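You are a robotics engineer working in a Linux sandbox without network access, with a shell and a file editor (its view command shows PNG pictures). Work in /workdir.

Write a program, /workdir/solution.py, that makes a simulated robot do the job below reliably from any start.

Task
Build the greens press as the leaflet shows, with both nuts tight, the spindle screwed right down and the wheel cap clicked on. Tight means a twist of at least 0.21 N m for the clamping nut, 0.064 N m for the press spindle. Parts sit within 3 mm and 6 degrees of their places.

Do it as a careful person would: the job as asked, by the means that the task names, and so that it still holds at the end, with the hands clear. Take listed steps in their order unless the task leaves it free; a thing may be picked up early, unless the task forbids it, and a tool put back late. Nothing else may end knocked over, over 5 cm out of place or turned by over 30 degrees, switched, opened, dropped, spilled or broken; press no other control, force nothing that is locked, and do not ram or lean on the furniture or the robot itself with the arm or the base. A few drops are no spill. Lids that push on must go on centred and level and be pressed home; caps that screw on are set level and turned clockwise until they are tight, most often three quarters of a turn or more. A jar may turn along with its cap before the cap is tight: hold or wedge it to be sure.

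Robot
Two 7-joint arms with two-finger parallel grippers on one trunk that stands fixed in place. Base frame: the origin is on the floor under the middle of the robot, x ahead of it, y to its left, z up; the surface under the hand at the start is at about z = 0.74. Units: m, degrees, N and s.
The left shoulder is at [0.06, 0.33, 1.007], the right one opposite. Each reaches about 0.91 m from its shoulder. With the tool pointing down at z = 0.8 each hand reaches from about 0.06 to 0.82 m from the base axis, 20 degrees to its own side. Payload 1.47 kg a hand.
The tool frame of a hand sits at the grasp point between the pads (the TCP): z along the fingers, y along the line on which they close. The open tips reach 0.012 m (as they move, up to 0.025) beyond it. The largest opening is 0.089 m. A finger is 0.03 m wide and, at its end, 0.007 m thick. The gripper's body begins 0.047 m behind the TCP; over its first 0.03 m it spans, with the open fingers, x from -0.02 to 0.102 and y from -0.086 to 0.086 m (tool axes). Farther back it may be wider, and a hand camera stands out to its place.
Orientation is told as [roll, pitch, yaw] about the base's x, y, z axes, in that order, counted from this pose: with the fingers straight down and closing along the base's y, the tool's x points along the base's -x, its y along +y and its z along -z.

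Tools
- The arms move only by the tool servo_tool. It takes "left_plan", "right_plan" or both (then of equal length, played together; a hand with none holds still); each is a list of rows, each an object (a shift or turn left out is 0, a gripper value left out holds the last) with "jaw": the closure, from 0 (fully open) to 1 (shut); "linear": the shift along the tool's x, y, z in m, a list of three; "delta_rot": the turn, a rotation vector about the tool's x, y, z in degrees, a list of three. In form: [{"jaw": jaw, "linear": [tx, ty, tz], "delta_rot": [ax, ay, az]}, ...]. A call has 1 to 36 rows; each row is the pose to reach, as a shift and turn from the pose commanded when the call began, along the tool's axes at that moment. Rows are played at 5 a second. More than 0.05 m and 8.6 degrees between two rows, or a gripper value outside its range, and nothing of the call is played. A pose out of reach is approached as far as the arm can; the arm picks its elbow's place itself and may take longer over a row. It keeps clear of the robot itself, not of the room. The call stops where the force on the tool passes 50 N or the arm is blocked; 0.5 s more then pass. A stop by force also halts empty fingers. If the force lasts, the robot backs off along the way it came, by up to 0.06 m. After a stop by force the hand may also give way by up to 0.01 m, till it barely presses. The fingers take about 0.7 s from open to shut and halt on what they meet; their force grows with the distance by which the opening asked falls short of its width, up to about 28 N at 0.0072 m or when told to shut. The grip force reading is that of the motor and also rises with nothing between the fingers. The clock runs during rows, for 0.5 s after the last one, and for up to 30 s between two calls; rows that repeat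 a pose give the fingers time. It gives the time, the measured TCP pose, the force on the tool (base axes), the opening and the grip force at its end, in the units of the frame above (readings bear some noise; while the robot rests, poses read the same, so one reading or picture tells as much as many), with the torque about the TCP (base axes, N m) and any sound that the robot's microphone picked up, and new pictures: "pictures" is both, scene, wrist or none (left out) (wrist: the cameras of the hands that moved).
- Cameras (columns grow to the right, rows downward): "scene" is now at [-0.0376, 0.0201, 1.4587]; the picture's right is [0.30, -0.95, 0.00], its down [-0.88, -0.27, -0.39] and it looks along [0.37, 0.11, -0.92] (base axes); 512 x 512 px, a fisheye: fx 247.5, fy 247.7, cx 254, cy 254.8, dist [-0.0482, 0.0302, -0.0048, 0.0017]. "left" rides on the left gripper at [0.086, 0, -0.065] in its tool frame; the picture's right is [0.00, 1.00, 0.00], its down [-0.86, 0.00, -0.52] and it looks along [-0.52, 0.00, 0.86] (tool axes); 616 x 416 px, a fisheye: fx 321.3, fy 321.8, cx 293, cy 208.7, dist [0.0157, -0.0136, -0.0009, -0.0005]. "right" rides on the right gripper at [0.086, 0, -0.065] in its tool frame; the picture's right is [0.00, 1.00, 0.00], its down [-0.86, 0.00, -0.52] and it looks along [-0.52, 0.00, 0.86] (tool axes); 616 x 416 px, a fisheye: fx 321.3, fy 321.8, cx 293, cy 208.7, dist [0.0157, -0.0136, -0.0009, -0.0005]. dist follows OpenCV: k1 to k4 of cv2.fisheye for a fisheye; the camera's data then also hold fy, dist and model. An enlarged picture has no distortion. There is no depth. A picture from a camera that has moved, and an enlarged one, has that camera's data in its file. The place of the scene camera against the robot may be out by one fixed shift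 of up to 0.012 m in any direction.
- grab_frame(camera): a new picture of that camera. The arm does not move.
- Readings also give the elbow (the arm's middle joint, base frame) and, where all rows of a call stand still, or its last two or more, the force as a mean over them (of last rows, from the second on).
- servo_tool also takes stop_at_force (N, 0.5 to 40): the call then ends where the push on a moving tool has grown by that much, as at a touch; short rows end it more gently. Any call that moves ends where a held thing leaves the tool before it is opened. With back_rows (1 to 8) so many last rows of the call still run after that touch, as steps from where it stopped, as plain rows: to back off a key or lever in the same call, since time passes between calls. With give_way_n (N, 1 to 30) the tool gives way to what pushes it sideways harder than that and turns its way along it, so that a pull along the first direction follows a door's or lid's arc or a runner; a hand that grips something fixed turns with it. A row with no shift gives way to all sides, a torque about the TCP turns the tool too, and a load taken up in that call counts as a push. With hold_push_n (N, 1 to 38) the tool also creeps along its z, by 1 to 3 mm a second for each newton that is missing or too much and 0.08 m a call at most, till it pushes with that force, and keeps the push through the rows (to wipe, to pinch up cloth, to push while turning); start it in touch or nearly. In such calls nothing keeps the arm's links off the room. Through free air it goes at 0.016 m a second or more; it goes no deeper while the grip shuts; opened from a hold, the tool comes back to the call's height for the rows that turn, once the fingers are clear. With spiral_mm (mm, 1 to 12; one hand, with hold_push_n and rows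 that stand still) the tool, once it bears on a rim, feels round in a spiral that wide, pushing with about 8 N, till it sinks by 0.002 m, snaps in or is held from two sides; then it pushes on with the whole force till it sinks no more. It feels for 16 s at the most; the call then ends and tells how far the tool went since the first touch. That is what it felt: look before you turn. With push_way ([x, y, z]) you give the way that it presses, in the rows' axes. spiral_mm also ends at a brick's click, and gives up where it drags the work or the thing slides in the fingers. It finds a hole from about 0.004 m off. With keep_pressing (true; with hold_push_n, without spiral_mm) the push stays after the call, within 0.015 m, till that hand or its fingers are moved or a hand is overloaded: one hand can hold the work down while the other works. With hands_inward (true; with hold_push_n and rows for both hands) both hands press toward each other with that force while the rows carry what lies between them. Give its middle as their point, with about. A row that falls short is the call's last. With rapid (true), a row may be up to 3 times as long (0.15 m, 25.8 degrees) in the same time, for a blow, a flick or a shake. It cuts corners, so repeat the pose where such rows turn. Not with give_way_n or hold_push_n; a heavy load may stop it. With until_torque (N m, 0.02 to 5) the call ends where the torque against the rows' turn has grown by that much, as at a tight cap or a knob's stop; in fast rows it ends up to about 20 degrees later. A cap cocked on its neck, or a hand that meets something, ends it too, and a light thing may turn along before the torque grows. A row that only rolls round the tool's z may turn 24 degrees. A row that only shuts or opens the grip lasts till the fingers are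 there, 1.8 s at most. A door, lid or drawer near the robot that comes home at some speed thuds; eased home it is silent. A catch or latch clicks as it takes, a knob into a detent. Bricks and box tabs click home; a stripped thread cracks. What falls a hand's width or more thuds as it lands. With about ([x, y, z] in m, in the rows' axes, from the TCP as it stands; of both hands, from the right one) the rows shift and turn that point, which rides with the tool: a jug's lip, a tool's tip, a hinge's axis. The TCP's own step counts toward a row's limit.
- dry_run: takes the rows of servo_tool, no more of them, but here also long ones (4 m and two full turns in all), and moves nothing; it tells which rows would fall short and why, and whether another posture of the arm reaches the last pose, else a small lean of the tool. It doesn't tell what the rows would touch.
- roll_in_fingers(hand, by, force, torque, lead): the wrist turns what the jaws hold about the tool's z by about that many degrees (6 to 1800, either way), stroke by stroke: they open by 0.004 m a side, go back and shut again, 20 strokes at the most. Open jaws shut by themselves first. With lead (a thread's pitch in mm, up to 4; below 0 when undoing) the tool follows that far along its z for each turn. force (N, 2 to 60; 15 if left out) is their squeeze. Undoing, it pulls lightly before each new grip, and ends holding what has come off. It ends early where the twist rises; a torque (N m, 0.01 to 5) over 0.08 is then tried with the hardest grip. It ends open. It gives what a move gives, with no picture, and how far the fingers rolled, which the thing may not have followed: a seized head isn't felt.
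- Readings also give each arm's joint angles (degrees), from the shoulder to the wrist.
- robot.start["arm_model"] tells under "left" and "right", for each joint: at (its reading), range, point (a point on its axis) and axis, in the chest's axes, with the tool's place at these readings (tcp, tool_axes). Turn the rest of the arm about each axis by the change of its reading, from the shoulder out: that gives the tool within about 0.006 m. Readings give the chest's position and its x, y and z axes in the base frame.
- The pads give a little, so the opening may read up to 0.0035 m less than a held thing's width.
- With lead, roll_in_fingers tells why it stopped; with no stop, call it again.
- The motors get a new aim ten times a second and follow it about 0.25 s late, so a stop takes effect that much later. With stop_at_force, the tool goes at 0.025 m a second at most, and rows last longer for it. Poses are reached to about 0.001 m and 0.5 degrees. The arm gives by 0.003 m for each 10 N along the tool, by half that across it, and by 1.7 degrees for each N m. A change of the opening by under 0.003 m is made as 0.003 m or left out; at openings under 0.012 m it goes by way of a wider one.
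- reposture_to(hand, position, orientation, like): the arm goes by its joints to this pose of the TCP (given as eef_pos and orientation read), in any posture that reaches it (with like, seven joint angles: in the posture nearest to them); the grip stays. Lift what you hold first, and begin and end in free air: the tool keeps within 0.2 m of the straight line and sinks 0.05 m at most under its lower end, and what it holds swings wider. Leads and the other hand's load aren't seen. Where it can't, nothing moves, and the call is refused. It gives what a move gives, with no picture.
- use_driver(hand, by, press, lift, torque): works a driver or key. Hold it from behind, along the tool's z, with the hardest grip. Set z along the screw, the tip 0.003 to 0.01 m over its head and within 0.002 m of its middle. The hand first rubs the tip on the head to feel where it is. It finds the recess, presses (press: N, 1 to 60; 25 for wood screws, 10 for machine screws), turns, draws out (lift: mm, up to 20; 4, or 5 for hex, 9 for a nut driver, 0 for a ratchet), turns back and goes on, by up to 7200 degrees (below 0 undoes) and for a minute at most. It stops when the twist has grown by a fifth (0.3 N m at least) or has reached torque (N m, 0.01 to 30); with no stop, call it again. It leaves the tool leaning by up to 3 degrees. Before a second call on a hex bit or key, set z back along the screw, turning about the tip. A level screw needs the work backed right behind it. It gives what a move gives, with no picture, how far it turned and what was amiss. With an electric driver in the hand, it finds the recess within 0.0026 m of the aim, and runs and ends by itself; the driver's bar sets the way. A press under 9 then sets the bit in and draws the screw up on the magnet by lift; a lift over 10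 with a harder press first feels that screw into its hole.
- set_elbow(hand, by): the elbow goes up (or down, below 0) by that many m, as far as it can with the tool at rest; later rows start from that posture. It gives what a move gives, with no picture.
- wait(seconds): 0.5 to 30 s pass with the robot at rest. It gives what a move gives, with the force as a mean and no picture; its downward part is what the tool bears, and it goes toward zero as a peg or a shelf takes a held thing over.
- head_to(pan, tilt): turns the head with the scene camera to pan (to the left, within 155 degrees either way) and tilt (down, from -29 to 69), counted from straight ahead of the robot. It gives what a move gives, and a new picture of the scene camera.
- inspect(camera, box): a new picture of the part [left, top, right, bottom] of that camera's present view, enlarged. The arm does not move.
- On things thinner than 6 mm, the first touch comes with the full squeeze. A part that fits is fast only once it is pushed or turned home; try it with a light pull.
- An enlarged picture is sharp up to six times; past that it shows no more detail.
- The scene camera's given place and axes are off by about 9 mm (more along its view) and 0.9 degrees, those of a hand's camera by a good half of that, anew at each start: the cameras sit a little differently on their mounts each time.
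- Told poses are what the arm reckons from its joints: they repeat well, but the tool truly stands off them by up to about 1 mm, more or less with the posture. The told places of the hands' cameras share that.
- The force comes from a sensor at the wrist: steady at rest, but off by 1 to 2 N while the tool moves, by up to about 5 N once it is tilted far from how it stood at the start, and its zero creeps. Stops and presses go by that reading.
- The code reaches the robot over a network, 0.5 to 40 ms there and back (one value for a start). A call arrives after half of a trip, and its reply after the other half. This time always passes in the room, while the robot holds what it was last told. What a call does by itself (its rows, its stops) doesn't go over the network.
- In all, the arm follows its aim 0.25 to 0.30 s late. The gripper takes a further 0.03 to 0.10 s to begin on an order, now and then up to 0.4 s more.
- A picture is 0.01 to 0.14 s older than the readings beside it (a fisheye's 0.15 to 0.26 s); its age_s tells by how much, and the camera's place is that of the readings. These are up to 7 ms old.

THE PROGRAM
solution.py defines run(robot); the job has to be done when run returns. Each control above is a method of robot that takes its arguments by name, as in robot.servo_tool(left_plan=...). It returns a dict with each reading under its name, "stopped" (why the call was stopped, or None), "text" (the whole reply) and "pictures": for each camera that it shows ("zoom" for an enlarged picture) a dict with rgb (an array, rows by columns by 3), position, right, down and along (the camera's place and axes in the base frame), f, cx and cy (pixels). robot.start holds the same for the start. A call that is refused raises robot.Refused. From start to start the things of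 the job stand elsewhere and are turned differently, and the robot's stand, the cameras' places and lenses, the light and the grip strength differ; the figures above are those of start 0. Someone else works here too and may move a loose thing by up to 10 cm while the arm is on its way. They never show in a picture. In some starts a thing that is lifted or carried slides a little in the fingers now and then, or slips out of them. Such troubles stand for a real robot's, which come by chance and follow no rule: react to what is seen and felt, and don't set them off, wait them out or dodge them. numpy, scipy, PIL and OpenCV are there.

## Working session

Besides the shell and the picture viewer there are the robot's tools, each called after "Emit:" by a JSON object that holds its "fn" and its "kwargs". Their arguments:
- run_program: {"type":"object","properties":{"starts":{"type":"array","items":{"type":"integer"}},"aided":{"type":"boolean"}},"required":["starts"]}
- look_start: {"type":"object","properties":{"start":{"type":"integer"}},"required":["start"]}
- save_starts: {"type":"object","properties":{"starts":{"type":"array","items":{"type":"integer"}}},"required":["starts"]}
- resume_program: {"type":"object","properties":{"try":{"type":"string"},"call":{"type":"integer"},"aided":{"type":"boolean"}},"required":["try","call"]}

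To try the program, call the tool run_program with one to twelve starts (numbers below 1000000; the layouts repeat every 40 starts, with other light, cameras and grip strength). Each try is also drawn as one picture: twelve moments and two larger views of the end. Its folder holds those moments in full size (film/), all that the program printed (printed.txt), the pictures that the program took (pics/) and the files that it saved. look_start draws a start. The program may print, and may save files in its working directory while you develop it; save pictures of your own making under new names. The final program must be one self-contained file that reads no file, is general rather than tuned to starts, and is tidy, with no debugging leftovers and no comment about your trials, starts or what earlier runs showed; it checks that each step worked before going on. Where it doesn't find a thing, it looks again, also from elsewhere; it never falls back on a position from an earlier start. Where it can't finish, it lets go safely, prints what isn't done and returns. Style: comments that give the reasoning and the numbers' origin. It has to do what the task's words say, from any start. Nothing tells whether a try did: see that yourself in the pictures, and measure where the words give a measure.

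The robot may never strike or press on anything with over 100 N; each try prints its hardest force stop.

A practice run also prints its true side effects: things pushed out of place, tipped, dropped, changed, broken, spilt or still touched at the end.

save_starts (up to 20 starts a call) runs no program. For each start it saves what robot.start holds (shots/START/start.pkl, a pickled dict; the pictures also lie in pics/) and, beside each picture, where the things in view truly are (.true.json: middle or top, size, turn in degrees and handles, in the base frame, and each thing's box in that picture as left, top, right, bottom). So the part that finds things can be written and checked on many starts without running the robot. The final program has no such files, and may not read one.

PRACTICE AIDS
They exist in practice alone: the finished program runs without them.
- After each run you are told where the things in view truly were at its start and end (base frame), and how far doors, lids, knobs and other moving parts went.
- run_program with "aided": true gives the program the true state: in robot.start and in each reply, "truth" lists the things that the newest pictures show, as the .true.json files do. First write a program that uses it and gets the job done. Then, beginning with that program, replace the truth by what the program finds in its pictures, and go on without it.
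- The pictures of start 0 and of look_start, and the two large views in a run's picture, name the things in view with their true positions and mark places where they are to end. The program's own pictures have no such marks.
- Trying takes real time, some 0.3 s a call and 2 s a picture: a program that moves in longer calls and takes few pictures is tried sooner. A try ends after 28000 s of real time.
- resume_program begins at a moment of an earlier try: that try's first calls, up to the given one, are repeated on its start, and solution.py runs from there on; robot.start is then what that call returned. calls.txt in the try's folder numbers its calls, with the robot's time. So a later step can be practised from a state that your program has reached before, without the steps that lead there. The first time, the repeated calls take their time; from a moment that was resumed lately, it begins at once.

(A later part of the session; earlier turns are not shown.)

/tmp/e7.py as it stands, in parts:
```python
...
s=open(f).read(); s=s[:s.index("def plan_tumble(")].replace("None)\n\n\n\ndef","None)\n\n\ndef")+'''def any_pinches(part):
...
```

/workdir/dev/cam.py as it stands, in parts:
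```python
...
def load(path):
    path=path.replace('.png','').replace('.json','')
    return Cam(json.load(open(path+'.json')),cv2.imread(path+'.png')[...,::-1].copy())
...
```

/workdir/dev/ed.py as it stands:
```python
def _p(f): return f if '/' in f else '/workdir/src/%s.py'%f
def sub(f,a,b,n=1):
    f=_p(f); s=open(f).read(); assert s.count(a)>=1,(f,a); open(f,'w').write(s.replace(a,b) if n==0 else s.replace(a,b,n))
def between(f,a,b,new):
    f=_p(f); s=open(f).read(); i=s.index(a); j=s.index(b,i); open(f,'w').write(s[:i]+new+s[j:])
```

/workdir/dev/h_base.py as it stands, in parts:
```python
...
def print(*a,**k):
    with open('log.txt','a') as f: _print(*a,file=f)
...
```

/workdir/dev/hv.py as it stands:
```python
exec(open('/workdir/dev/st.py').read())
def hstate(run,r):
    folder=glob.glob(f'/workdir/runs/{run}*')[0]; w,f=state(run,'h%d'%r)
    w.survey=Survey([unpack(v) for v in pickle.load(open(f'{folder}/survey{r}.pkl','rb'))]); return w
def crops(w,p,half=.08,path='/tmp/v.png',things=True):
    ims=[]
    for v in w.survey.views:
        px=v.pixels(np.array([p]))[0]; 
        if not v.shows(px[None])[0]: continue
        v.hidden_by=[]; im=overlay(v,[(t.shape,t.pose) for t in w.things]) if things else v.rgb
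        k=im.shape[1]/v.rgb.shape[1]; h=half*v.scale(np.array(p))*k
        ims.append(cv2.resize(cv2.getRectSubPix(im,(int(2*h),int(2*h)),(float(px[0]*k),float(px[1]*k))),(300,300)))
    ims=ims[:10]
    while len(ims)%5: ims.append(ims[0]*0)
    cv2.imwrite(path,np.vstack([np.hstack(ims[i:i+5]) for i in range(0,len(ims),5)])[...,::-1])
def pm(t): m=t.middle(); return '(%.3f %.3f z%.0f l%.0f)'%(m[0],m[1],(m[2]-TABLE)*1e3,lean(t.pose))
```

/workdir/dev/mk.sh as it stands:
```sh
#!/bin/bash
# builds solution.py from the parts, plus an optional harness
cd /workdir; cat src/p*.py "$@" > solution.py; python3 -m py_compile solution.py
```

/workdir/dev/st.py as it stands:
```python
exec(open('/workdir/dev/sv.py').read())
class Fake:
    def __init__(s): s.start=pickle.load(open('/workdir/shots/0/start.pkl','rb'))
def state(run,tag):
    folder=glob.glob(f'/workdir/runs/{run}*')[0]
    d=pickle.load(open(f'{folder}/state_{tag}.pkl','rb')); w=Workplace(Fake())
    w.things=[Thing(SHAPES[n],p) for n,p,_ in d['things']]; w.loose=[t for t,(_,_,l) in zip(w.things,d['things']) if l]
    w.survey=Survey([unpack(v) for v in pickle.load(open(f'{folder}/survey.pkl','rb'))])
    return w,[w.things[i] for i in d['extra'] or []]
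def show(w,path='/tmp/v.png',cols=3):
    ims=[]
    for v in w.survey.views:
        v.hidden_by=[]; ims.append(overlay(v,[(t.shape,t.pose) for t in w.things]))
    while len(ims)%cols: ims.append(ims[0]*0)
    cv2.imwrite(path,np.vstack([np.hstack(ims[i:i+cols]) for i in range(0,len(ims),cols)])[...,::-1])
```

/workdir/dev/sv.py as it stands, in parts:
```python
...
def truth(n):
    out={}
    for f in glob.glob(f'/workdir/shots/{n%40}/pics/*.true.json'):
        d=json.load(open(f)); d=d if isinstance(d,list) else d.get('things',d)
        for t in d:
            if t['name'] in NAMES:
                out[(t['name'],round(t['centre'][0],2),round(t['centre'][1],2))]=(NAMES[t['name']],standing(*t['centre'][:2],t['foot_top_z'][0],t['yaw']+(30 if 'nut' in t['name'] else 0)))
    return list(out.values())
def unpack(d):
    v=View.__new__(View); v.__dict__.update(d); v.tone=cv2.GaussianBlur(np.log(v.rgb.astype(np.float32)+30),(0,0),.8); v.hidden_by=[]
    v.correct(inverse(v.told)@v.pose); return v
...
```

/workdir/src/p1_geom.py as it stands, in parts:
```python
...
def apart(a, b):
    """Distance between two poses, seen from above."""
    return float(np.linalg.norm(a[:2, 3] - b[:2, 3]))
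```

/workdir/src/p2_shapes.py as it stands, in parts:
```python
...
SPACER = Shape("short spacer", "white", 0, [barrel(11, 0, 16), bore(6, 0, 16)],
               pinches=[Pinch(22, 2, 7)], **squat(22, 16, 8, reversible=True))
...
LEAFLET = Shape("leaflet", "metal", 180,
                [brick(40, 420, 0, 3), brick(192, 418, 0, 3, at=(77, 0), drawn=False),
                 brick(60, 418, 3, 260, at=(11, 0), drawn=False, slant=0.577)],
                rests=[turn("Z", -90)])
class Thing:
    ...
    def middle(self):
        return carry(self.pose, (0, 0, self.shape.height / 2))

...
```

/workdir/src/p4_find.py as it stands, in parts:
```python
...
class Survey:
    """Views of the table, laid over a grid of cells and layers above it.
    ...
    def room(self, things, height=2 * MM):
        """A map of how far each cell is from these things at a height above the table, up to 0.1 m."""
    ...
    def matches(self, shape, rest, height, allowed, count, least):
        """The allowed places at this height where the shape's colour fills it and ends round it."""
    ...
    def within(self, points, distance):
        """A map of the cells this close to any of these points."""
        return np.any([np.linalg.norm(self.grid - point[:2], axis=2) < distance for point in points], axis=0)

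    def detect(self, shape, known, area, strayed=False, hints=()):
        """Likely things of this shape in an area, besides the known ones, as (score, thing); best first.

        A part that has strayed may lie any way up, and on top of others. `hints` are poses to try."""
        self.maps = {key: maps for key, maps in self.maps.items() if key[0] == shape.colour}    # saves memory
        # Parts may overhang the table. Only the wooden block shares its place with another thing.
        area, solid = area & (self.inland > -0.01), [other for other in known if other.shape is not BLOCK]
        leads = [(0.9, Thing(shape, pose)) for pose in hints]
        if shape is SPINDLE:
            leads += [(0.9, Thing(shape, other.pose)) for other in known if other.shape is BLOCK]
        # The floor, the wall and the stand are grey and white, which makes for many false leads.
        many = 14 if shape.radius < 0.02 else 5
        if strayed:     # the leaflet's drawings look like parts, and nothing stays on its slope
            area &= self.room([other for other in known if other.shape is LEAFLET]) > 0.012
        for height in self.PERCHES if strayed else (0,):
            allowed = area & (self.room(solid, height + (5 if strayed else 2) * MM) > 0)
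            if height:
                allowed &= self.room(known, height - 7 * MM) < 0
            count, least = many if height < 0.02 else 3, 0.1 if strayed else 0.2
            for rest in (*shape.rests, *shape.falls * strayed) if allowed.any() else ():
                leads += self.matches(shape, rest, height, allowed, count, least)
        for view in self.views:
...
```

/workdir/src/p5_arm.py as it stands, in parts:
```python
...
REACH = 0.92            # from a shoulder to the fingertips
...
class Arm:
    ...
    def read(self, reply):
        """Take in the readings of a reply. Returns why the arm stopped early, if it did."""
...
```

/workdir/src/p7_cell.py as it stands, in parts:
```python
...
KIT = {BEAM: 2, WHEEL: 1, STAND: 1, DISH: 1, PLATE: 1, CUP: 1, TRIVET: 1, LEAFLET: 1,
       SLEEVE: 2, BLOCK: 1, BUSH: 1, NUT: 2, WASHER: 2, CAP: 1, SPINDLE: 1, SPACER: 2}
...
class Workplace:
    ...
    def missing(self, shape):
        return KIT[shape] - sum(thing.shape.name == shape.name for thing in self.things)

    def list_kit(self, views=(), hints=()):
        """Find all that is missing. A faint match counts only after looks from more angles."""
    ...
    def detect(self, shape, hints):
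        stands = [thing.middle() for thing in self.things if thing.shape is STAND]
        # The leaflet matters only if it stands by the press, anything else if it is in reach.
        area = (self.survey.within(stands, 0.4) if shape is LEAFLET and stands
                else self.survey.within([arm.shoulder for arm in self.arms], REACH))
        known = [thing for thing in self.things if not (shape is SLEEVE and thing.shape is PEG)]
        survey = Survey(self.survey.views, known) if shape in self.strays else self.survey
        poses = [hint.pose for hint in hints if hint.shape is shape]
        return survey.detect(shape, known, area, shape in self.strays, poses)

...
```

```bash
cd /workdir; cat > dev/lst.py <<'EOF'
# the first listing, offline, against the truth
exec(open('/workdir/dev/st.py').read())
import time
seen={}
for f in sorted(glob.glob('/workdir/runs/0*/survey0.pkl')): seen[int(f.split('start')[1].split('/')[0])]=f
class Again(Exception): pass
def again(self,arm): raise Again
Workplace.look_round=again
S={}; _d=Workplace.detect
def det(self,shape,hints):
    r=_d(self,shape,hints); S[shape.name.split()[-1]]=[s for s,_ in r[:2]]+[0,0]; return r
Workplace.detect=det
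items=[it for it in sorted(seen.items()) if len(sys.argv)<3 or str(it[0]) in sys.argv[2:]]
for n,f in items[int(sys.argv[1])::2]:
    w=Workplace(Fake()); t=time.time()
    try: w.list_kit([unpack(v) for v in pickle.load(open(f,'rb'))])
    except Again: pass
    T=truth(n); bad=[]
    for shape,pose in T:
        if not any(x.shape is shape and apart(x.pose,pose)<.012 for x in w.things): bad.append(shape.name)
    print(n,'wrong',bad,'missing',[s.name for s in KIT if w.missing(s)],' '.join('%s %.2f/%.2f'%(k,*S[k][:2]) for k in ('spacer','cap','spindle','cup','bush') if k in S),'%.0fs'%(time.time()-t),flush=True)
EOF
(timeout 570 python3 dev/lst.py 0 > /tmp/h0 2>&1 & timeout 570 python3 dev/lst.py 1 > /tmp/h1 2>&1; wait); sort -n /tmp/h0 /tmp/h1 | cut -c1-170
```

```text
81 wrong [] missing [] spacer 0.52/0.15 cap 0.83/0.14 spindle 0.67/0.36 cup 0.57/0.13 bush 0.53/0.15 36s
82 wrong [] missing [] spacer 0.32/0.12 cap 0.65/0.22 spindle 0.57/0.38 cup 0.49/0.10 bush 0.72/0.11 35s
83 wrong [] missing [] spacer 0.54/0.29 cap 0.77/0.29 spindle 0.59/0.40 cup 0.45/0.13 bush 0.37/0.13 34s
86 wrong [] missing [] spacer 0.48/0.19 cap 0.66/0.16 spindle 0.75/0.34 cup 0.49/0.08 bush 0.60/0.12 35s
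120 wrong ['short spacer', 'short spacer'] missing ['short spacer'] spacer 0.17/0.14 cap 0.70/0.24 spindle 0.71/0.37 cup 0.37/0.14 bush 0.33/0.12 33s
121 wrong [] missing [] spacer 0.55/0.19 cap 0.71/0.24 spindle 0.74/0.35 cup 0.53/0.17 bush 0.63/0.12 36s
122 wrong [] missing [] spacer 0.37/0.13 cap 0.80/0.22 spindle 0.68/0.45 cup 0.47/0.10 bush 0.70/0.12 37s
124 wrong ['short spacer', 'short spacer'] missing ['short spacer'] spacer 0.21/0.14 cap 0.72/0.34 spindle 0.65/0.37 cup 0.55/0.16 bush 0.54/0.13 33s
125 wrong [] missing [] spacer 0.48/0.25 cap 0.80/0.23 spindle 0.63/0.41 cup 0.59/0.15 bush 0.68/0.12 33s
126 wrong [] missing [] spacer 0.54/0.18 cap 0.77/0.17 spindle 0.68/0.30 cup 0.43/0.08 bush 0.65/0.14 35s
127 wrong [] missing [] spacer 0.39/0.14 cap 0.71/0.21 spindle 0.56/0.37 cup 0.44/0.08 bush 0.62/0.14 35s
128 wrong ['short spacer'] missing ['short spacer'] spacer 0.24/0.23 cap 0.82/0.21 spindle 0.65/0.29 cup 0.56/0.14 bush 0.83/0.13 34s
129 wrong [] missing [] spacer 0.47/0.20 cap 0.73/0.18 spindle 0.59/0.29 cup 0.50/0.11 bush 0.52/0.14 36s
130 wrong [] missing [] spacer 0.50/0.20 cap 0.70/0.16 spindle 0.57/0.32 cup 0.49/0.10 bush 0.80/0.11 36s
131 wrong [] missing [] spacer 0.58/0.11 cap 0.79/0.27 spindle 0.62/0.32 cup 0.52/0.10 bush 0.81/0.12 35s
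132 wrong [] missing [] spacer 0.51/0.16 cap 0.79/0.14 spindle 0.73/0.32 cup 0.48/0.09 bush 0.65/0.13 35s
133 wrong [] missing [] spacer 0.45/0.29 cap 0.90/0.20 spindle 0.68/0.37 cup 0.50/0.08 bush 0.71/0.12 35s
134 wrong [] missing [] spacer 0.50/0.19 cap 0.80/0.29 spindle 0.64/0.36 cup 0.50/0.20 bush 0.68/0.14 36s
143 wrong [] missing [] spacer 0.48/0.18 cap 0.79/0.27 spindle 0.70/0.38 cup 0.51/0.12 bush 0.66/0.10 37s
162 wrong ['short spacer'] missing ['short spacer'] spacer 0.15/0.12 cap 0.77/0.15 spindle 0.63/0.43 cup 0.51/0.09 bush 0.63/0.14 37s
200 wrong ['short spacer'] missing ['short spacer'] spacer 0.18/0.17 cap 0.73/0.24 spindle 0.68/0.45 cup 0.33/0.13 bush 0.33/0.12 37s
202 wrong [] missing [] spacer 0.36/0.11 cap 0.72/0.19 spindle 0.69/0.38 cup 0.49/0.09 bush 0.64/0.15 40s
204 wrong ['short spacer', 'short spacer'] missing ['short spacer'] spacer 0.23/0.13 cap 0.61/0.30 spindle 0.70/0.20 cup 0.55/0.05 bush 0.51/0.15 37s
205 wrong ['short spacer'] missing [] spacer 0.33/0.33 cap 0.55/0.20 spindle 0.57/0.43 cup 0.47/0.14 bush 0.76/0.12 39s
207 wrong [] missing [] spacer 0.38/0.15 cap 0.80/0.21 spindle 0.52/0.37 cup 0.51/0.08 bush 0.65/0.16 42s
208 wrong [] missing [] spacer 0.51/0.50 cap 0.81/0.16 spindle 0.64/0.44 cup 0.58/0.17 bush 0.75/0.16 39s
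209 wrong [] missing [] spacer 0.52/0.19 cap 0.82/0.22 spindle 0.67/0.31 cup 0.52/0.10 bush 0.49/0.16 41s
212 wrong [] missing [] spacer 0.44/0.16 cap 0.84/0.24 spindle 0.67/0.38 cup 0.47/0.08 bush 0.51/0.13 41s
213 wrong [] missing [] spacer 0.44/0.44 cap 0.78/0.25 spindle 0.61/0.41 cup 0.44/0.12 bush 0.65/0.09 39s
214 wrong [] missing [] spacer 0.54/0.30 cap 0.76/0.27 spindle 0.66/0.38 cup 0.44/0.17 bush 0.50/0.12 40s
```

```bash
cd /workdir; cat > /tmp/a.py <<'EOF'
exec(open('/workdir/dev/st.py').read())
for run in sys.argv[1:]:
    f=glob.glob(f'/workdir/runs/{run}*')[0]; n=int(f.split('start')[1])
    w,_=state(run,'s'); w.survey=Survey([unpack(v) for v in pickle.load(open(f+'/survey0.pkl','rb'))])
    known=[t for t in w.things if t.shape is not SPACER]; T=[p[:2,3] for s,p in truth(n) if s is SPACER]
    leaf=[t for t in known if t.shape is LEAFLET]
    for sv in (w.survey,Survey(w.survey.views,known)):
        area=sv.within([a.shoulder for a in w.arms],REACH)&(sv.inland>-.01)&(sv.room(known)>0)&(sv.room(leaf)>.012)
        print(run,' '.join('%s%.2f(%.2f %.2f)'%('*'*any(np.linalg.norm(t.pose[:2,3]-p)<.012 for p in T),s,*t.pose[:2,3]) for s,t in sv.matches(SPACER,np.eye(4),0,area,10,.2)))
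EOF
(python3 /tmp/a.py 037_start120 037_start124 038_start204 044_start259 > /tmp/h0 2>&1 & python3 /tmp/a.py 037_start162 038_start205 038_start200 044_start258 > /tmp/h1 2>&1; wait); cat /tmp/h0 /tmp/h1
```

```text
037_start120 0.89(0.89 0.23) 0.89(0.91 0.21) 0.85(0.90 0.19) 0.84(0.88 0.19) 0.83(0.90 0.17) 0.82(0.88 0.17) 0.82(0.90 0.15) 0.78(0.90 0.13) 0.78(0.88 0.15) 0.77(0.88 0.25)
037_start120 *0.66(0.40 -0.22) *0.61(0.51 -0.30) 0.48(0.69 -0.37) 0.48(0.91 -0.37) 0.47(0.86 -0.37) 0.47(0.89 -0.37) 0.46(0.42 -0.37) 0.45(0.94 -0.36) 0.45(0.23 -0.31) 0.44(0.39 -0.37)
Traceback (most recent call last):
  File "/tmp/a.py", line 4, in <module>
    w,_=state(run,'s'); w.survey=Survey([unpack(v) for v in pickle.load(open(f+'/survey0.pkl','rb'))])
        ~~~~~^^^^^^^^^
  File "<string>", line 6, in state
FileNotFoundError: [Errno 2] No such file or directory: '/workdir/runs/037_start124/state_s.pkl'
037_start162 *0.72(0.47 -0.23) 0.48(0.33 0.21) 0.48(0.97 -0.37) 0.47(0.33 -0.02) 0.46(0.33 -0.27) 0.45(0.33 0.34) 0.45(0.93 -0.37) 0.45(0.88 -0.37) 0.45(0.91 -0.37) 0.44(0.33 0.58)
037_start162 *0.72(0.47 -0.23) 0.48(0.33 0.21) 0.48(0.97 -0.37) 0.47(0.33 0.34) 0.47(0.33 -0.02) 0.46(0.33 -0.27) 0.45(0.93 -0.37) 0.45(0.88 -0.37) 0.45(0.91 -0.37) 0.44(0.33 0.58)
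038_start205 0.85(0.97 0.18) 0.80(0.96 0.16) 0.76(0.97 0.20) 0.75(0.96 0.13) 0.69(0.95 0.10) 0.66(0.89 0.04) 0.65(0.93 0.04) *0.61(0.35 0.06) 0.61(0.87 0.05) *0.61(0.75 -0.13)
038_start205 *0.61(0.35 0.06) *0.61(0.75 -0.13) 0.50(0.93 -0.27) 0.50(0.33 0.69) 0.48(0.90 -0.27) 0.48(0.96 -0.27) 0.47(0.33 0.35) 0.47(0.33 0.66) 0.46(0.33 0.63) 0.46(0.33 0.58)
038_start200 0.91(0.88 0.25) 0.85(0.88 0.20) 0.84(0.91 0.21) 0.84(0.88 0.22) 0.82(0.88 0.17) 0.82(0.91 0.18) 0.80(0.88 0.15) 0.78(0.91 0.15) 0.77(0.91 0.24) 0.76(0.88 0.12)
038_start200 *0.72(0.41 -0.22) *0.66(0.51 -0.30) 0.47(0.85 -0.37) 0.47(0.88 -0.37) 0.47(0.90 -0.37) 0.47(0.92 -0.37) 0.45(0.94 -0.36) 0.44(0.23 0.95) 0.44(0.23 0.41) 0.44(0.32 -0.37)
044_start258 0.85(0.87 0.18) 0.80(0.87 0.15) 0.76(0.87 0.06) 0.75(0.87 0.09) 0.74(0.87 0.23) 0.72(0.89 0.19) 0.71(0.91 0.18) 0.67(0.87 0.13) 0.66(0.90 0.15) 0.66(0.90 0.26)
044_start258 *0.65(0.31 -0.25) *0.64(0.34 -0.14) 0.48(0.94 -0.41) 0.48(0.23 0.25) 0.47(0.86 -0.42) 0.47(0.89 -0.42) 0.45(0.66 -0.42) 0.45(0.92 -0.42) 0.44(0.23 0.95) 0.44(0.23 0.60)
```

```bash
cd /workdir; cat > /tmp/e.py <<'EOF'
exec(open('/workdir/dev/ed.py').read())
sub('p7_cell','''        survey = Survey(self.survey.views, known) if shape in self.strays else self.survey
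''','''        # Known things lend their colour to what lies behind them: the leaflet is as white as a spacer.
        survey = Survey(self.survey.views, known) if shape in (SPACER, *self.strays) else self.survey
''')
sub('p4_find','''        if strayed:     # the leaflet's drawings look like parts, and nothing stays on its slope
            area &= ''','''        # The leaflet's drawings look like parts, and nothing stays on its slope.
        area &= ''')
EOF
python3 /tmp/e.py; L="120 124 128 162 200 204 205 241 243 246 250 251 255 256 257 258 259 260 261"; (timeout 570 python3 dev/lst.py 0 $L > /tmp/h0 2>&1 & timeout 570 python3 dev/lst.py 1 $L > /tmp/h1 2>&1; wait); sort -n /tmp/h0 /tmp/h1 | cut -c1-170
```

```text
120 wrong [] missing [] spacer 0.45/0.11 cap 0.70/0.24 spindle 0.71/0.37 cup 0.37/0.14 bush 0.33/0.12 60s
124 wrong [] missing [] spacer 0.50/0.17 cap 0.72/0.34 spindle 0.65/0.37 cup 0.55/0.16 bush 0.54/0.13 60s
128 wrong [] missing [] spacer 0.54/0.21 cap 0.82/0.21 spindle 0.65/0.29 cup 0.56/0.14 bush 0.83/0.13 59s
162 wrong ['short spacer'] missing ['short spacer'] spacer 0.15/0.12 cap 0.77/0.15 spindle 0.63/0.43 cup 0.51/0.09 bush 0.63/0.14 60s
200 wrong [] missing [] spacer 0.52/0.16 cap 0.73/0.24 spindle 0.68/0.45 cup 0.33/0.13 bush 0.33/0.12 54s
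204 wrong [] missing [] spacer 0.48/0.14 cap 0.61/0.30 spindle 0.70/0.20 cup 0.55/0.05 bush 0.51/0.15 56s
205 wrong [] missing [] spacer 0.33/0.10 cap 0.55/0.20 spindle 0.57/0.29 cup 0.47/0.14 bush 0.76/0.12 58s
241 wrong [] missing [] spacer 0.54/0.20 cap 0.82/0.17 spindle 0.66/0.40 cup 0.60/0.06 bush 0.53/0.14 58s
243 wrong [] missing [] spacer 0.44/0.13 cap 0.62/0.30 spindle 0.73/0.38 cup 0.50/0.16 bush 0.56/0.11 56s
246 wrong [] missing [] spacer 0.51/0.17 cap 0.74/0.21 spindle 0.74/0.34 cup 0.47/0.07 bush 0.54/0.12 56s
250 wrong [] missing [] spacer 0.53/0.17 cap 0.72/0.18 spindle 0.63/0.35 cup 0.44/0.10 bush 0.76/0.13 57s
251 wrong [] missing [] spacer 0.47/0.10 cap 0.66/0.23 spindle 0.62/0.42 cup 0.39/0.11 bush 0.56/0.12 57s
255 wrong [] missing [] spacer 0.52/0.17 cap 0.82/0.19 spindle 0.64/0.33 cup 0.46/0.10 bush 0.59/0.12 59s
256 wrong [] missing [] spacer 0.53/0.12 cap 0.83/0.26 spindle 0.77/0.38 cup 0.51/0.18 bush 0.64/0.10 58s
257 wrong [] missing [] spacer 0.51/0.14 cap 0.78/0.17 spindle 0.64/0.33 cup 0.51/0.11 bush 0.61/0.11 67s
258 wrong [] missing [] spacer 0.52/0.19 cap 0.70/0.22 spindle 0.67/0.35 cup 0.46/0.12 bush 0.47/0.13 65s
259 wrong [] missing [] spacer 0.40/0.15 cap 0.85/0.28 spindle 0.64/0.38 cup 0.43/0.11 bush 0.44/0.09 67s
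260 wrong [] missing [] spacer 0.48/0.13 cap 0.82/0.23 spindle 0.62/0.38 cup 0.51/0.10 bush 0.35/0.13 68s
```

```bash
cd /workdir; cat > /tmp/a.py <<'EOF'
exec(open('/workdir/dev/hv.py').read())
w,_=state('037_start162','s'); w.survey=Survey([unpack(v) for v in pickle.load(open('/workdir/runs/037_start162/survey0.pkl','rb'))])
T=[p[:3,3] for s,p in truth(162) if s is SPACER]; print(T,[t.pose[:2,3] for t in w.things if t.shape is SPACER])
p=max(T,key=lambda p:np.linalg.norm(p[:2]-(.47,-.23))); crops(w,p+(0,0,.008),.06,things=False)
known=[t for t in w.things if t.shape is not SPACER]; sv=Survey(w.survey.views,known)
area=sv.within([p],.02); print([(s,t.pose[:2,3]) for s,t in sv.matches(SPACER,np.eye(4),0,area,2,.02)], sv.inland[area].mean())
EOF
python3 /tmp/a.py
```

```text
[array([ 0.466, -0.233,  0.74 ]), array([ 0.337, -0.251,  0.74 ])] [array([ 0.4674, -0.2313]), array([ 0.3375, -0.2496])]
[(np.float32(0.44046342), array([ 0.3275, -0.265 ])), (np.float32(0.39312539), array([ 0.3175, -0.2475]))] 0.0057678223
```

View /tmp/v.png

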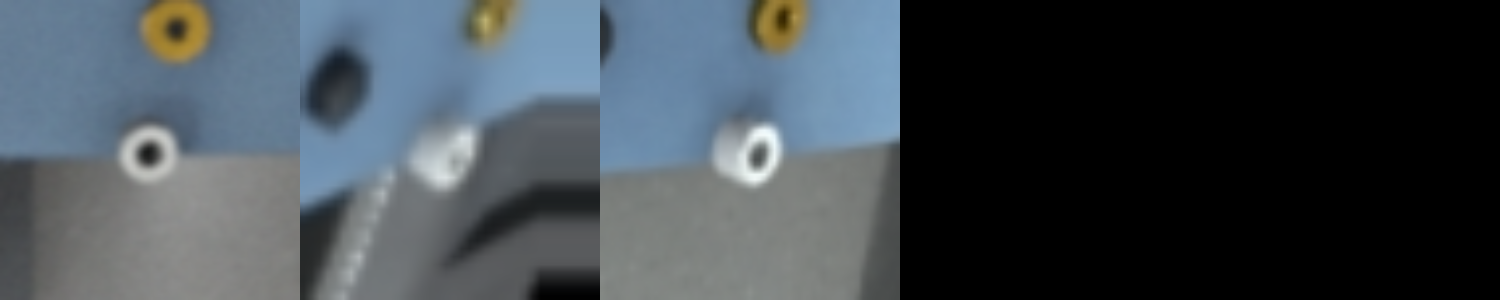

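```bash
cd /workdir; cat > /tmp/a.py <<'EOF'
exec(open('/workdir/dev/hv.py').read())
w,_=state('037_start162','s'); w.survey=Survey([unpack(v) for v in pickle.load(open('/workdir/runs/037_start162/survey0.pkl','rb'))])
known=[t for t in w.things if t.shape is not SPACER]; sv=Survey(w.survey.views,known); p=np.array([.337,-.251,.74])
print(sv.inland[sv.within([p],.002)])
for lim in (-.01,-.004,0):
    area=sv.within([a.shoulder for a in w.arms],REACH)&(sv.inland>lim)&(sv.room(known)>0)
    print(lim,' '.join('%.2f(%.3f %.3f)'%(s,*t.pose[:2,3]) for s,t in sv.matches(SPACER,np.eye(4),0,area,8,.2)))
# how near the edge do parts stand?
lo=[]
for f in sorted(glob.glob('/workdir/runs/0[34]*/state_s.pkl')):
    try: w,_=state(f.split('/')[-2],'s')
    except Exception: continue
    lo+=[(round(float(w.survey.inland[w.survey.within([t.middle()],.002)].mean())*1e3,1),t.shape.name) for t in w.loose if t.middle()[0]<1]
print(sorted(lo)[:14])
EOF
python3 /tmp/a.py
```

```text
[0.0072 0.0072]
-0.01 0.72(0.468 -0.233) 0.48(0.325 0.210) 0.48(0.968 -0.365) 0.47(0.325 0.340) 0.47(0.325 -0.018) 0.46(0.325 -0.268) 0.45(0.933 -0.365) 0.45(0.878 -0.365)
-0.004 0.72(0.468 -0.233) 0.43(0.923 -0.358) 0.41(0.478 0.440) 0.40(0.335 -0.250) 0.39(0.943 -0.360) 0.39(0.420 -0.358) 0.38(0.883 -0.360) 0.38(0.390 -0.358)
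0 0.72(0.468 -0.233) 0.43(0.923 -0.358) 0.41(0.478 0.440) 0.40(0.335 -0.250) 0.38(0.555 0.277) 0.37(0.493 0.417) 0.37(0.700 0.275) 0.35(0.903 -0.358)
[(7.2, 'short spacer'), (7.2, 'short spacer'), (8.4, 'short spacer'), (17.9, 'press spindle'), (19.1, 'thick washer'), (21.5, 'press spindle'), (21.5, 'press spindle'), (21.5, 'short spacer'), (22.7, 'short spacer'), (22.7, 'short spacer'), (23.9, 'press spindle'), (23.9, 'short spacer'), (23.9, 'short spacer'), (23.9, 'short spacer')]
```

```bash
cd /workdir; sed -i 's/area & (self.inland > -0.01), /area \& (self.inland > -4 * MM), /' src/p4_find.py; grep -n "inland > " src/p4_find.py; echo "STEP_LIMIT=2500" > dev/h_lim.py; dev/mk.sh dev/h_base.py dev/h_job.py dev/h_lim.py
```

```text
125:        area, solid = area & (self.inland > -4 * MM), [other for other in known if other.shape is not BLOCK]
```

Emit:
{"fn": "run_program", "kwargs": {"starts": [300,301,302,303,304,305,306,307,308,309,310,311]}}

```text
start 300: the program ran to its end; ended at 3209 s after 976 calls; force stops 0; side effects: none; picture: runs/046_start300/film.png
truly, at the start (base frame, m): press stand middle [0.619, 0.194, 0.83], turned -84.0 degrees; drip dish middle [0.627, 0.432, 0.754], turned -90.0 degrees; cross trivet middle [0.453, 0.619, 0.746], turned -153.0 degrees; strainer cup middle [0.441, 0.417, 0.77], turned -89.0 degrees; press plate middle [0.624, -0.027, 0.777], turned -90.0 degrees; long sleeve middle [0.688, 0.631, 0.803], turned -57.0 degrees; cross beam middle [0.373, 0.154, 0.746], turned -89.0 degrees; short spacer middle [0.408, -0.062, 0.748], turned -160.0 degrees; thick washer middle [0.479, -0.197, 0.744], turned 27.0 degrees; long sleeve middle [0.719, 0.584, 0.803], turned -57.0 degrees; cross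 beam middle [0.471, 0.18, 0.746], turned -96.0 degrees; short spacer middle [0.811, -0.06, 0.748], turned -175.0 degrees; thick washer middle [0.6, -0.236, 0.744], turned 103.0 degrees; square bush middle [0.873, -0.049, 0.753], turned 17.0 degrees; hand wheel middle [0.489, -0.058, 0.749], turned 178.0 degrees; clamping nut middle [0.739, -0.135, 0.748], turned 168.0 degrees
truly, at the end (base frame, m): press stand middle [0.619, 0.193, 0.83], turned -84.0 degrees; drip dish middle [0.621, 0.195, 0.764], turned -159.0 degrees; strainer cup middle [0.619, 0.193, 0.796], turned -157.0 degrees; press plate middle [0.62, 0.193, 0.807], turned -69.0 degrees; long sleeve middle [0.631, 0.089, 0.805], turned -141.0 degrees; cross beam middle [0.62, 0.193, 0.894], turned -84.0 degrees; thick washer middle [0.609, 0.298, 0.905], turned 59.0 degrees; long sleeve middle [0.608, 0.298, 0.805], turned -111.0 degrees; cross beam middle [0.62, 0.194, 0.866], turned -84.0 degrees; short spacer middle [0.631, 0.089, 0.88], turned -125.0 degrees; thick washer middle [0.631, 0.089, 0.904], turned 125.0 degrees; square bush middle [0.62, 0.194, 0.875], turned 96.0 degrees; hand wheel middle [0.489, -0.058, 0.749], turned 178.0 degrees; clamping nut middle [0.608, 0.298, 0.917], turned -36.0 degrees; clamping nut middle [0.631, 0.089, 0.917], turned 111.0 degrees; press spindle middle [0.458, 0.101, 0.755], turned 21.0 degrees
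TROUBLE the press spindle is gone from its place
TROUBLE the press spindle is nowhere to be seen
TROUBLE the press spindle is nowhere to be seen
STEP TIMEOUT
calls 976 t4791 jmax [167.  91. 143. 152.  89. 117. 175.]

start 301: the program ran to its end; ended at 1610 s after 671 calls; force stops 0; side effects: none; picture: runs/046_start301/film.png
truly, at the start (base frame, m): press stand middle [0.602, 0.243, 0.83], turned 94.0 degrees; drip dish middle [0.608, 0.508, 0.754], turned -93.0 degrees; cross trivet middle [0.531, 0.711, 0.746], turned 108.0 degrees; strainer cup middle [0.423, 0.507, 0.77], turned 174.0 degrees; press plate middle [0.63, -0.02, 0.777], turned -84.0 degrees; long sleeve middle [0.813, 0.649, 0.803], turned -104.0 degrees; cross beam middle [0.394, 0.24, 0.746], turned -94.0 degrees; short spacer middle [0.785, -0.194, 0.748], turned -175.0 degrees; thick washer middle [0.441, -0.206, 0.744], turned 1.0 degrees; long sleeve middle [0.799, 0.595, 0.803], turned -104.0 degrees; cross beam middle [0.466, 0.229, 0.746], turned -93.0 degrees; short spacer middle [0.371, -0.163, 0.748], turned 123.0 degrees; thick washer middle [0.377, 0.011, 0.744], turned 119.0 degrees; square bush middle [0.495, -0.205, 0.753], turned 173.0 degrees; hand wheel middle [0.485, 0.02, 0.749], turned -93.0 degrees; clamping nut middle [0.483, -0.096, 0.748], turned -65.0 degrees
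truly, at the end (base frame, m): press stand middle [0.602, 0.243, 0.83], turned 94.0 degrees; drip dish middle [0.604, 0.245, 0.764], turned -179.0 degrees; strainer cup middle [0.602, 0.243, 0.796], turned 88.0 degrees; press plate middle [0.602, 0.243, 0.807], turned -65.0 degrees; long sleeve middle [0.61, 0.139, 0.805], turned -175.0 degrees; cross beam middle [0.601, 0.243, 0.894], turned 94.0 degrees; short spacer middle [0.61, 0.139, 0.88], turned 174.0 degrees; thick washer middle [0.61, 0.138, 0.904], turned 37.0 degrees; long sleeve middle [0.595, 0.348, 0.805], turned -99.0 degrees; cross beam middle [0.602, 0.244, 0.866], turned -86.0 degrees; thick washer middle [0.594, 0.348, 0.904], turned 165.0 degrees; square bush middle [0.603, 0.244, 0.875], turned -176.0 degrees; hand wheel middle [0.603, 0.244, 0.927], turned -139.0 degrees; clamping nut middle [0.594, 0.348, 0.917], turned -75.0 degrees; clamping nut middle [0.609, 0.139, 0.917], turned 45.0 degrees; press spindle middle [0.603, 0.244, 0.898], turned -49.0 degrees
TROUBLE the cross beam is gone from its place
calls 671 t2915 jmax [ 76.  61.  62. 154.  88.  85. 170.]

start 302: the program ran to its end; ended at 1716 s after 685 calls; force stops 0; side effects: none; picture: runs/046_start302/film.png
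truly, at the start (base frame, m): press stand middle [0.666, 0.2, 0.83], turned -93.0 degrees; drip dish middle [0.68, 0.43, 0.754], turned -90.0 degrees; cross trivet middle [0.554, 0.64, 0.746], turned 90.0 degrees; strainer cup middle [0.508, 0.455, 0.77], turned -101.0 degrees; press plate middle [0.705, -0.04, 0.777], turned -89.0 degrees; long sleeve middle [0.758, 0.608, 0.803], turned -98.0 degrees; cross beam middle [0.432, 0.2, 0.746], turned -91.0 degrees; short spacer middle [0.459, -0.144, 0.748], turned -54.0 degrees; thick washer middle [0.533, -0.103, 0.744], turned -154.0 degrees; long sleeve middle [0.75, 0.553, 0.803], turned -98.0 degrees; cross beam middle [0.492, 0.201, 0.746], turned -90.0 degrees; short spacer middle [0.442, -0.244, 0.748], turned -100.0 degrees; thick washer middle [0.633, -0.262, 0.744], turned -100.0 degrees; square bush middle [0.56, -0.215, 0.753], turned -117.0 degrees; hand wheel middle [0.576, -0.015, 0.749], turned -89.0 degrees; clamping nut middle [0.618, -0.148, 0.748], turned -23.0 degrees
truly, at the end (base frame, m): press stand middle [0.666, 0.2, 0.83], turned -93.0 degrees; drip dish middle [0.668, 0.199, 0.764], turned 159.0 degrees; cross trivet middle [0.667, 0.2, 0.76], turned 42.0 degrees; strainer cup middle [0.665, 0.2, 0.796], turned 151.0 degrees; press plate middle [0.665, 0.2, 0.807], turned -77.0 degrees; long sleeve middle [0.661, 0.095, 0.805], turned -146.0 degrees; cross beam middle [0.666, 0.2, 0.894], turned -93.0 degrees; long sleeve middle [0.672, 0.305, 0.805], turned -146.0 degrees; cross beam middle [0.667, 0.201, 0.866], turned -93.0 degrees; short spacer middle [0.66, 0.095, 0.88], turned -59.0 degrees; thick washer middle [0.66, 0.095, 0.904], turned -85.0 degrees; square bush middle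 [0.667, 0.201, 0.875], turned 175.0 degrees; hand wheel middle [0.667, 0.2, 0.927], turned -117.0 degrees; clamping nut middle [0.672, 0.305, 0.917], turned 28.0 degrees; clamping nut middle [0.66, 0.095, 0.917], turned 106.0 degrees; press spindle middle [0.667, 0.2, 0.898], turned -118.0 degrees
TROUBLE the square bush has slipped out
calls 685 t3116 jmax [ 93.  74.  58. 145.  86.  84. 161.]

start 303: the program ran to its end; ended at 1595 s after 655 calls; force stops 0; side effects: none; picture: runs/046_start303/film.png
truly, at the start (base frame, m): press stand middle [0.659, 0.086, 0.83], turned -83.0 degrees; drip dish middle [0.672, 0.335, 0.754], turned -87.0 degrees; cross trivet middle [0.538, 0.544, 0.746], turned -142.0 degrees; strainer cup middle [0.483, 0.33, 0.77], turned -89.0 degrees; press plate middle [0.685, -0.135, 0.777], turned -90.0 degrees; long sleeve middle [0.763, 0.529, 0.803], turned -75.0 degrees; cross beam middle [0.435, 0.066, 0.746], turned -85.0 degrees; short spacer middle [0.581, -0.213, 0.748], turned 112.0 degrees; thick washer middle [0.484, -0.275, 0.744], turned -70.0 degrees; long sleeve middle [0.777, 0.475, 0.803], turned -75.0 degrees; cross beam middle [0.508, 0.109, 0.746], turned -89.0 degrees; short spacer middle [0.418, -0.183, 0.748], turned -171.0 degrees; thick washer middle [0.531, -0.258, 0.744], turned -175.0 degrees; square bush middle [0.879, -0.138, 0.753], turned -150.0 degrees; hand wheel middle [0.54, -0.125, 0.749], turned -90.0 degrees; clamping nut middle [0.703, -0.269, 0.748], turned -71.0 degrees
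truly, at the end (base frame, m): press stand middle [0.659, 0.086, 0.83], turned -83.0 degrees; drip dish middle [0.661, 0.087, 0.764], turned -172.0 degrees; cross trivet middle [0.66, 0.086, 0.76], turned 141.0 degrees; strainer cup middle [0.658, 0.087, 0.796], turned -157.0 degrees; press plate middle [0.658, 0.086, 0.807], turned -98.0 degrees; long sleeve middle [0.672, -0.019, 0.805], turned -129.0 degrees; cross beam middle [0.659, 0.086, 0.894], turned -83.0 degrees; thick washer middle [0.672, -0.018, 0.904], turned -33.0 degrees; long sleeve middle [0.647, 0.19, 0.805], turned -83.0 degrees; cross beam middle [0.66, 0.085, 0.866], turned -83.0 degrees; short spacer middle [0.672, -0.019, 0.88], turned -134.0 degrees; square bush middle [0.66, 0.085, 0.875], turned 7.0 degrees; hand wheel middle [0.661, 0.084, 0.927], turned -137.0 degrees; clamping nut middle [0.646, 0.19, 0.917], turned -6.0 degrees; clamping nut middle [0.672, -0.018, 0.917], turned -74.0 degrees; press spindle middle [0.66, 0.085, 0.898], turned -48.0 degrees
calls 655 t2863 jmax [ 86.  74.  59. 141.  55.  88. 160.]

start 304: the simulator could not run this start; take another

start 305: the simulator could not run this start; take another

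start 306: the program ran to its end; ended at 1648 s after 655 calls; force stops 0; side effects: none; picture: runs/046_start306/film.png
truly, at the start (base frame, m): press stand middle [0.536, 0.24, 0.83], turned -87.0 degrees; drip dish middle [0.545, 0.474, 0.754], turned -89.0 degrees; cross trivet middle [0.488, 0.676, 0.746], turned -24.0 degrees; strainer cup middle [0.339, 0.502, 0.77], turned -114.0 degrees; press plate middle [0.525, 0.018, 0.777], turned -93.0 degrees; long sleeve middle [0.637, 0.675, 0.803], turned -68.0 degrees; cross beam middle [0.301, 0.254, 0.746], turned -96.0 degrees; short spacer middle [0.309, -0.212, 0.748], turned 136.0 degrees; thick washer middle [0.368, -0.139, 0.744], turned 152.0 degrees; long sleeve middle [0.657, 0.623, 0.803], turned -68.0 degrees; cross beam middle [0.375, 0.234, 0.746], turned -91.0 degrees; short spacer middle [0.46, -0.136, 0.748], turned 131.0 degrees; thick washer middle [0.288, -0.021, 0.744], turned -6.0 degrees; square bush middle [0.524, -0.099, 0.753], turned -25.0 degrees; hand wheel middle [0.387, 0.012, 0.749], turned -93.0 degrees; clamping nut middle [0.391, -0.087, 0.748], turned -83.0 degrees
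truly, at the end (base frame, m): press stand middle [0.536, 0.24, 0.83], turned -87.0 degrees; drip dish middle [0.534, 0.238, 0.764], turned -176.0 degrees; strainer cup middle [0.536, 0.239, 0.796], turned 144.0 degrees; press plate middle [0.537, 0.239, 0.807], turned -75.0 degrees; long sleeve middle [0.541, 0.135, 0.805], turned -125.0 degrees; cross beam middle [0.536, 0.239, 0.894], turned -87.0 degrees; short spacer middle [0.541, 0.135, 0.88], turned 178.0 degrees; thick washer middle [0.541, 0.135, 0.904], turned -176.0 degrees; long sleeve middle [0.531, 0.345, 0.805], turned -65.0 degrees; cross beam middle [0.536, 0.24, 0.866], turned 93.0 degrees; thick washer middle [0.531, 0.344, 0.904], turned 57.0 degrees; square bush middle [0.536, 0.24, 0.875], turned 3.0 degrees; hand wheel middle [0.537, 0.24, 0.927], turned -81.0 degrees; clamping nut middle [0.53, 0.345, 0.917], turned -82.0 degrees; clamping nut middle [0.541, 0.135, 0.917], turned -72.0 degrees; press spindle middle [0.537, 0.24, 0.898], turned -80.0 degrees
TROUBLE the cross trivet didn't come along: stopped in row 5 (left hand): the held thing left the tool; the commanded pose is now the measured one
TROUBLE the strainer cup is gone from its place
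calls 655 t3047 jmax [ 90.  54.  71. 156.  88.  85. 156.]

start 307: the program ran to its end; ended at 1657 s after 693 calls; force stops 0; side effects: none; picture: runs/046_start307/film.png
truly, at the start (base frame, m): press stand middle [0.568, 0.228, 0.83], turned -94.0 degrees; drip dish middle [0.614, 0.487, 0.754], turned -88.0 degrees; cross trivet middle [0.45, 0.683, 0.746], turned -3.0 degrees; strainer cup middle [0.39, 0.5, 0.77], turned -84.0 degrees; press plate middle [0.634, -0.044, 0.777], turned -165.0 degrees; long sleeve middle [0.666, 0.678, 0.803], turned -94.0 degrees; cross beam middle [0.331, 0.227, 0.746], turned -93.0 degrees; short spacer middle [0.506, -0.194, 0.748], turned 147.0 degrees; thick washer middle [0.374, -0.105, 0.744], turned -67.0 degrees; long sleeve middle [0.662, 0.622, 0.803], turned -94.0 degrees; cross beam middle [0.427, 0.262, 0.746], turned -94.0 degrees; short spacer middle [0.347, -0.018, 0.748], turned 86.0 degrees; thick washer middle [0.382, -0.162, 0.744], turned -34.0 degrees; square bush middle [0.784, -0.157, 0.753], turned -52.0 degrees; hand wheel middle [0.44, 0.025, 0.749], turned -90.0 degrees; clamping nut middle [0.468, -0.14, 0.748], turned -71.0 degrees
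truly, at the end (base frame, m): press stand middle [0.568, 0.228, 0.83], turned -94.0 degrees; drip dish middle [0.569, 0.228, 0.764], turned -154.0 degrees; strainer cup middle [0.568, 0.228, 0.796], turned -176.0 degrees; press plate middle [0.568, 0.228, 0.807], turned -154.0 degrees; long sleeve middle [0.561, 0.123, 0.805], turned -143.0 degrees; cross beam middle [0.568, 0.227, 0.894], turned -93.0 degrees; short spacer middle [0.561, 0.123, 0.88], turned 170.0 degrees; thick washer middle [0.575, 0.333, 0.904], turned -27.0 degrees; long sleeve middle [0.575, 0.333, 0.805], turned -129.0 degrees; cross beam middle [0.568, 0.228, 0.866], turned -94.0 degrees; thick washer middle [0.561, 0.123, 0.904], turned 3.0 degrees; square bush middle [0.568, 0.228, 0.875], turned -94.0 degrees; hand wheel middle [0.569, 0.228, 0.927], turned -117.0 degrees; clamping nut middle [0.561, 0.123, 0.917], turned -87.0 degrees; clamping nut middle [0.574, 0.333, 0.917], turned -29.0 degrees; press spindle middle [0.568, 0.228, 0.898], turned -28.0 degrees
TROUBLE the fingers didn't get hold of the thick washer
TROUBLE the thick washer is gone from its place
calls 693 t2963 jmax [ 96.  59.  56. 154.  55.  83. 159.]

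start 308: the program ran to its end; ended at 1666 s after 646 calls; force stops 0; side effects: none; picture: runs/046_start308/film.png
truly, at the start (base frame, m): press stand middle [0.574, 0.094, 0.83], turned -91.0 degrees; drip dish middle [0.576, 0.322, 0.754], turned -91.0 degrees; cross trivet middle [0.501, 0.551, 0.746], turned -128.0 degrees; strainer cup middle [0.4, 0.33, 0.77], turned -90.0 degrees; press plate middle [0.579, -0.126, 0.777], turned -82.0 degrees; long sleeve middle [0.719, 0.517, 0.803], turned -117.0 degrees; cross beam middle [0.351, 0.119, 0.746], turned -94.0 degrees; short spacer middle [0.371, -0.286, 0.748], turned 127.0 degrees; thick washer middle [0.356, -0.23, 0.744], turned -35.0 degrees; long sleeve middle [0.693, 0.468, 0.803], turned -117.0 degrees; cross beam middle [0.439, 0.092, 0.746], turned -94.0 degrees; short spacer middle [0.377, -0.336, 0.748], turned -41.0 degrees; thick washer middle [0.46, -0.338, 0.744], turned -71.0 degrees; square bush middle [0.527, -0.381, 0.753], turned 23.0 degrees; hand wheel middle [0.433, -0.137, 0.749], turned -94.0 degrees; clamping nut middle [0.465, -0.237, 0.748], turned 17.0 degrees
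truly, at the end (base frame, m): press stand middle [0.574, 0.094, 0.83], turned -91.0 degrees; drip dish middle [0.572, 0.093, 0.764], turned -152.0 degrees; strainer cup middle [0.574, 0.093, 0.796], turned -150.0 degrees; press plate middle [0.573, 0.093, 0.807], turned -53.0 degrees; long sleeve middle [0.572, -0.011, 0.805], turned -132.0 degrees; cross beam middle [0.574, 0.094, 0.894], turned -92.0 degrees; long sleeve middle [0.576, 0.198, 0.805], turned -146.0 degrees; cross beam middle [0.574, 0.093, 0.866], turned -91.0 degrees; short spacer middle [0.572, -0.011, 0.88], turned -12.0 degrees; thick washer middle [0.572, -0.011, 0.904], turned -58.0 degrees; square bush middle [0.574, 0.093, 0.875], turned 177.0 degrees; hand wheel middle [0.574, 0.093, 0.927], turned -31.0 degrees; clamping nut middle [0.571, -0.011, 0.917], turned 40.0 degrees; clamping nut middle [0.576, 0.199, 0.917], turned 43.0 degrees; press spindle middle [0.574, 0.093, 0.898], turned -122.0 degrees; wheel cap middle [0.575, 0.093, 0.944], turned -55.0 degrees
TROUBLE the press plate is gone from its place
calls 646 t3047 jmax [118.  87. 137. 154.  87. 113. 175.]

start 309: the program ran to its end; ended at 2272 s after 839 calls; force stops 0; side effects: none; picture: runs/046_start309/film.png
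truly, at the start (base frame, m): press stand middle [0.652, 0.083, 0.83], turned -90.0 degrees; drip dish middle [0.592, 0.338, 0.754], turned -84.0 degrees; cross trivet middle [0.457, 0.559, 0.746], turned 2.0 degrees; strainer cup middle [0.423, 0.335, 0.77], turned -87.0 degrees; press plate middle [0.626, -0.131, 0.777], turned -92.0 degrees; long sleeve middle [0.768, 0.512, 0.803], turned -51.0 degrees; cross beam middle [0.387, 0.094, 0.746], turned -88.0 degrees; short spacer middle [0.369, -0.285, 0.748], turned -42.0 degrees; thick washer middle [0.429, -0.277, 0.744], turned -168.0 degrees; long sleeve middle [0.803, 0.469, 0.803], turned -51.0 degrees; cross beam middle [0.512, 0.112, 0.746], turned -96.0 degrees; short spacer middle [0.409, -0.23, 0.748], turned -139.0 degrees; thick washer middle [0.755, -0.177, 0.744], turned 70.0 degrees; square bush middle [0.586, -0.387, 0.753], turned -92.0 degrees; hand wheel middle [0.45, -0.12, 0.749], turned 99.0 degrees; clamping nut middle [0.551, -0.227, 0.748], turned -179.0 degrees
truly, at the end (base frame, m): press stand middle [0.652, 0.083, 0.83], turned -90.0 degrees; drip dish middle [0.653, 0.084, 0.764], turned -115.0 degrees; strainer cup middle [0.653, 0.084, 0.796], turned -163.0 degrees; press plate middle [0.652, 0.083, 0.807], turned -77.0 degrees; long sleeve middle [0.651, -0.021, 0.805], turned -81.0 degrees; cross beam middle [0.387, 0.094, 0.746], turned -88.0 degrees; short spacer middle [0.369, -0.285, 0.748], turned -42.0 degrees; thick washer middle [0.429, -0.277, 0.744], turned -168.0 degrees; long sleeve middle [0.651, 0.189, 0.805], turned -96.0 degrees; cross beam middle [0.652, 0.083, 0.866], turned -90.0 degrees; short spacer middle [0.409, -0.23, 0.748], turned -139.0 degrees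; thick washer middle [0.755, -0.177, 0.744], turned 70.0 degrees; square bush middle [0.586, -0.387, 0.753], turned -92.0 degrees; hand wheel middle [0.477, -0.202, 0.749], turned 99.0 degrees; clamping nut middle [0.551, -0.227, 0.748], turned -179.0 degrees; clamping nut middle [0.499, -0.326, 0.748], turned 8.0 degrees
TROUBLE the fingers didn't get hold of the short spacer
TROUBLE the fingers didn't get hold of the short spacer
TROUBLE the fingers didn't get hold of the short spacer
TROUBLE no hand can take the short spacer to its place
TROUBLE the fingers didn't get hold of the short spacer
TROUBLE the fingers didn't get hold of the short spacer
TROUBLE the fingers didn't get hold of the short spacer
TROUBLE no hand can take the short spacer to its place
STEP TIMEOUT
calls 839 t3393 jmax [102.  59.  59. 154.  76.  86. 140.]

start 310: the simulator could not run this start; take another

start 311: the program ran to its end; ended at 1681 s after 694 calls; force stops 0; side effects: none; picture: runs/046_start311/film.png
truly, at the start (base frame, m): press stand middle [0.698, 0.172, 0.83], turned -90.0 degrees; drip dish middle [0.737, 0.432, 0.754], turned -97.0 degrees; cross trivet middle [0.544, 0.66, 0.746], turned 70.0 degrees; strainer cup middle [0.558, 0.438, 0.77], turned -85.0 degrees; press plate middle [0.739, -0.061, 0.777], turned 25.0 degrees; long sleeve middle [0.816, 0.645, 0.803], turned -79.0 degrees; cross beam middle [0.484, 0.198, 0.746], turned -94.0 degrees; short spacer middle [0.47, -0.242, 0.748], turned -162.0 degrees; thick washer middle [0.515, -0.178, 0.744], turned -156.0 degrees; long sleeve middle [0.827, 0.59, 0.803], turned -79.0 degrees; cross beam middle [0.559, 0.195, 0.746], turned -86.0 degrees; short spacer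 middle [0.611, -0.264, 0.748], turned 161.0 degrees; thick washer middle [0.55, -0.238, 0.744], turned -16.0 degrees; square bush middle [0.683, -0.262, 0.753], turned 2.0 degrees; hand wheel middle [0.589, -0.069, 0.749], turned -90.0 degrees; clamping nut middle [0.595, -0.158, 0.748], turned 113.0 degrees
truly, at the end (base frame, m): press stand middle [0.698, 0.172, 0.83], turned -90.0 degrees; drip dish middle [0.698, 0.171, 0.764], turned -144.0 degrees; strainer cup middle [0.699, 0.171, 0.796], turned -179.0 degrees; press plate middle [0.699, 0.172, 0.807], turned 25.0 degrees; long sleeve middle [0.698, 0.067, 0.805], turned -140.0 degrees; cross beam middle [0.698, 0.172, 0.894], turned -90.0 degrees; short spacer middle [0.698, 0.067, 0.88], turned -120.0 degrees; thick washer middle [0.698, 0.277, 0.904], turned -112.0 degrees; long sleeve middle [0.698, 0.278, 0.805], turned -109.0 degrees; cross beam middle [0.698, 0.173, 0.866], turned -90.0 degrees; thick washer middle [0.697, 0.067, 0.904], turned 8.0 degrees; square bush middle [0.698, 0.173, 0.875], turned -2.0 degrees; hand wheel middle [0.698, 0.173, 0.927], turned -75.0 degrees; clamping nut middle [0.698, 0.277, 0.917], turned 97.0 degrees; clamping nut middle [0.698, 0.067, 0.917], turned 103.0 degrees; press spindle middle [0.698, 0.173, 0.898], turned -165.0 degrees
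TROUBLE the fingers didn't get hold of the thick washer
TROUBLE the thick washer is gone from its place
calls 694 t2980 jmax [ 73.  72.  52. 141.  96.  88. 160.]
```

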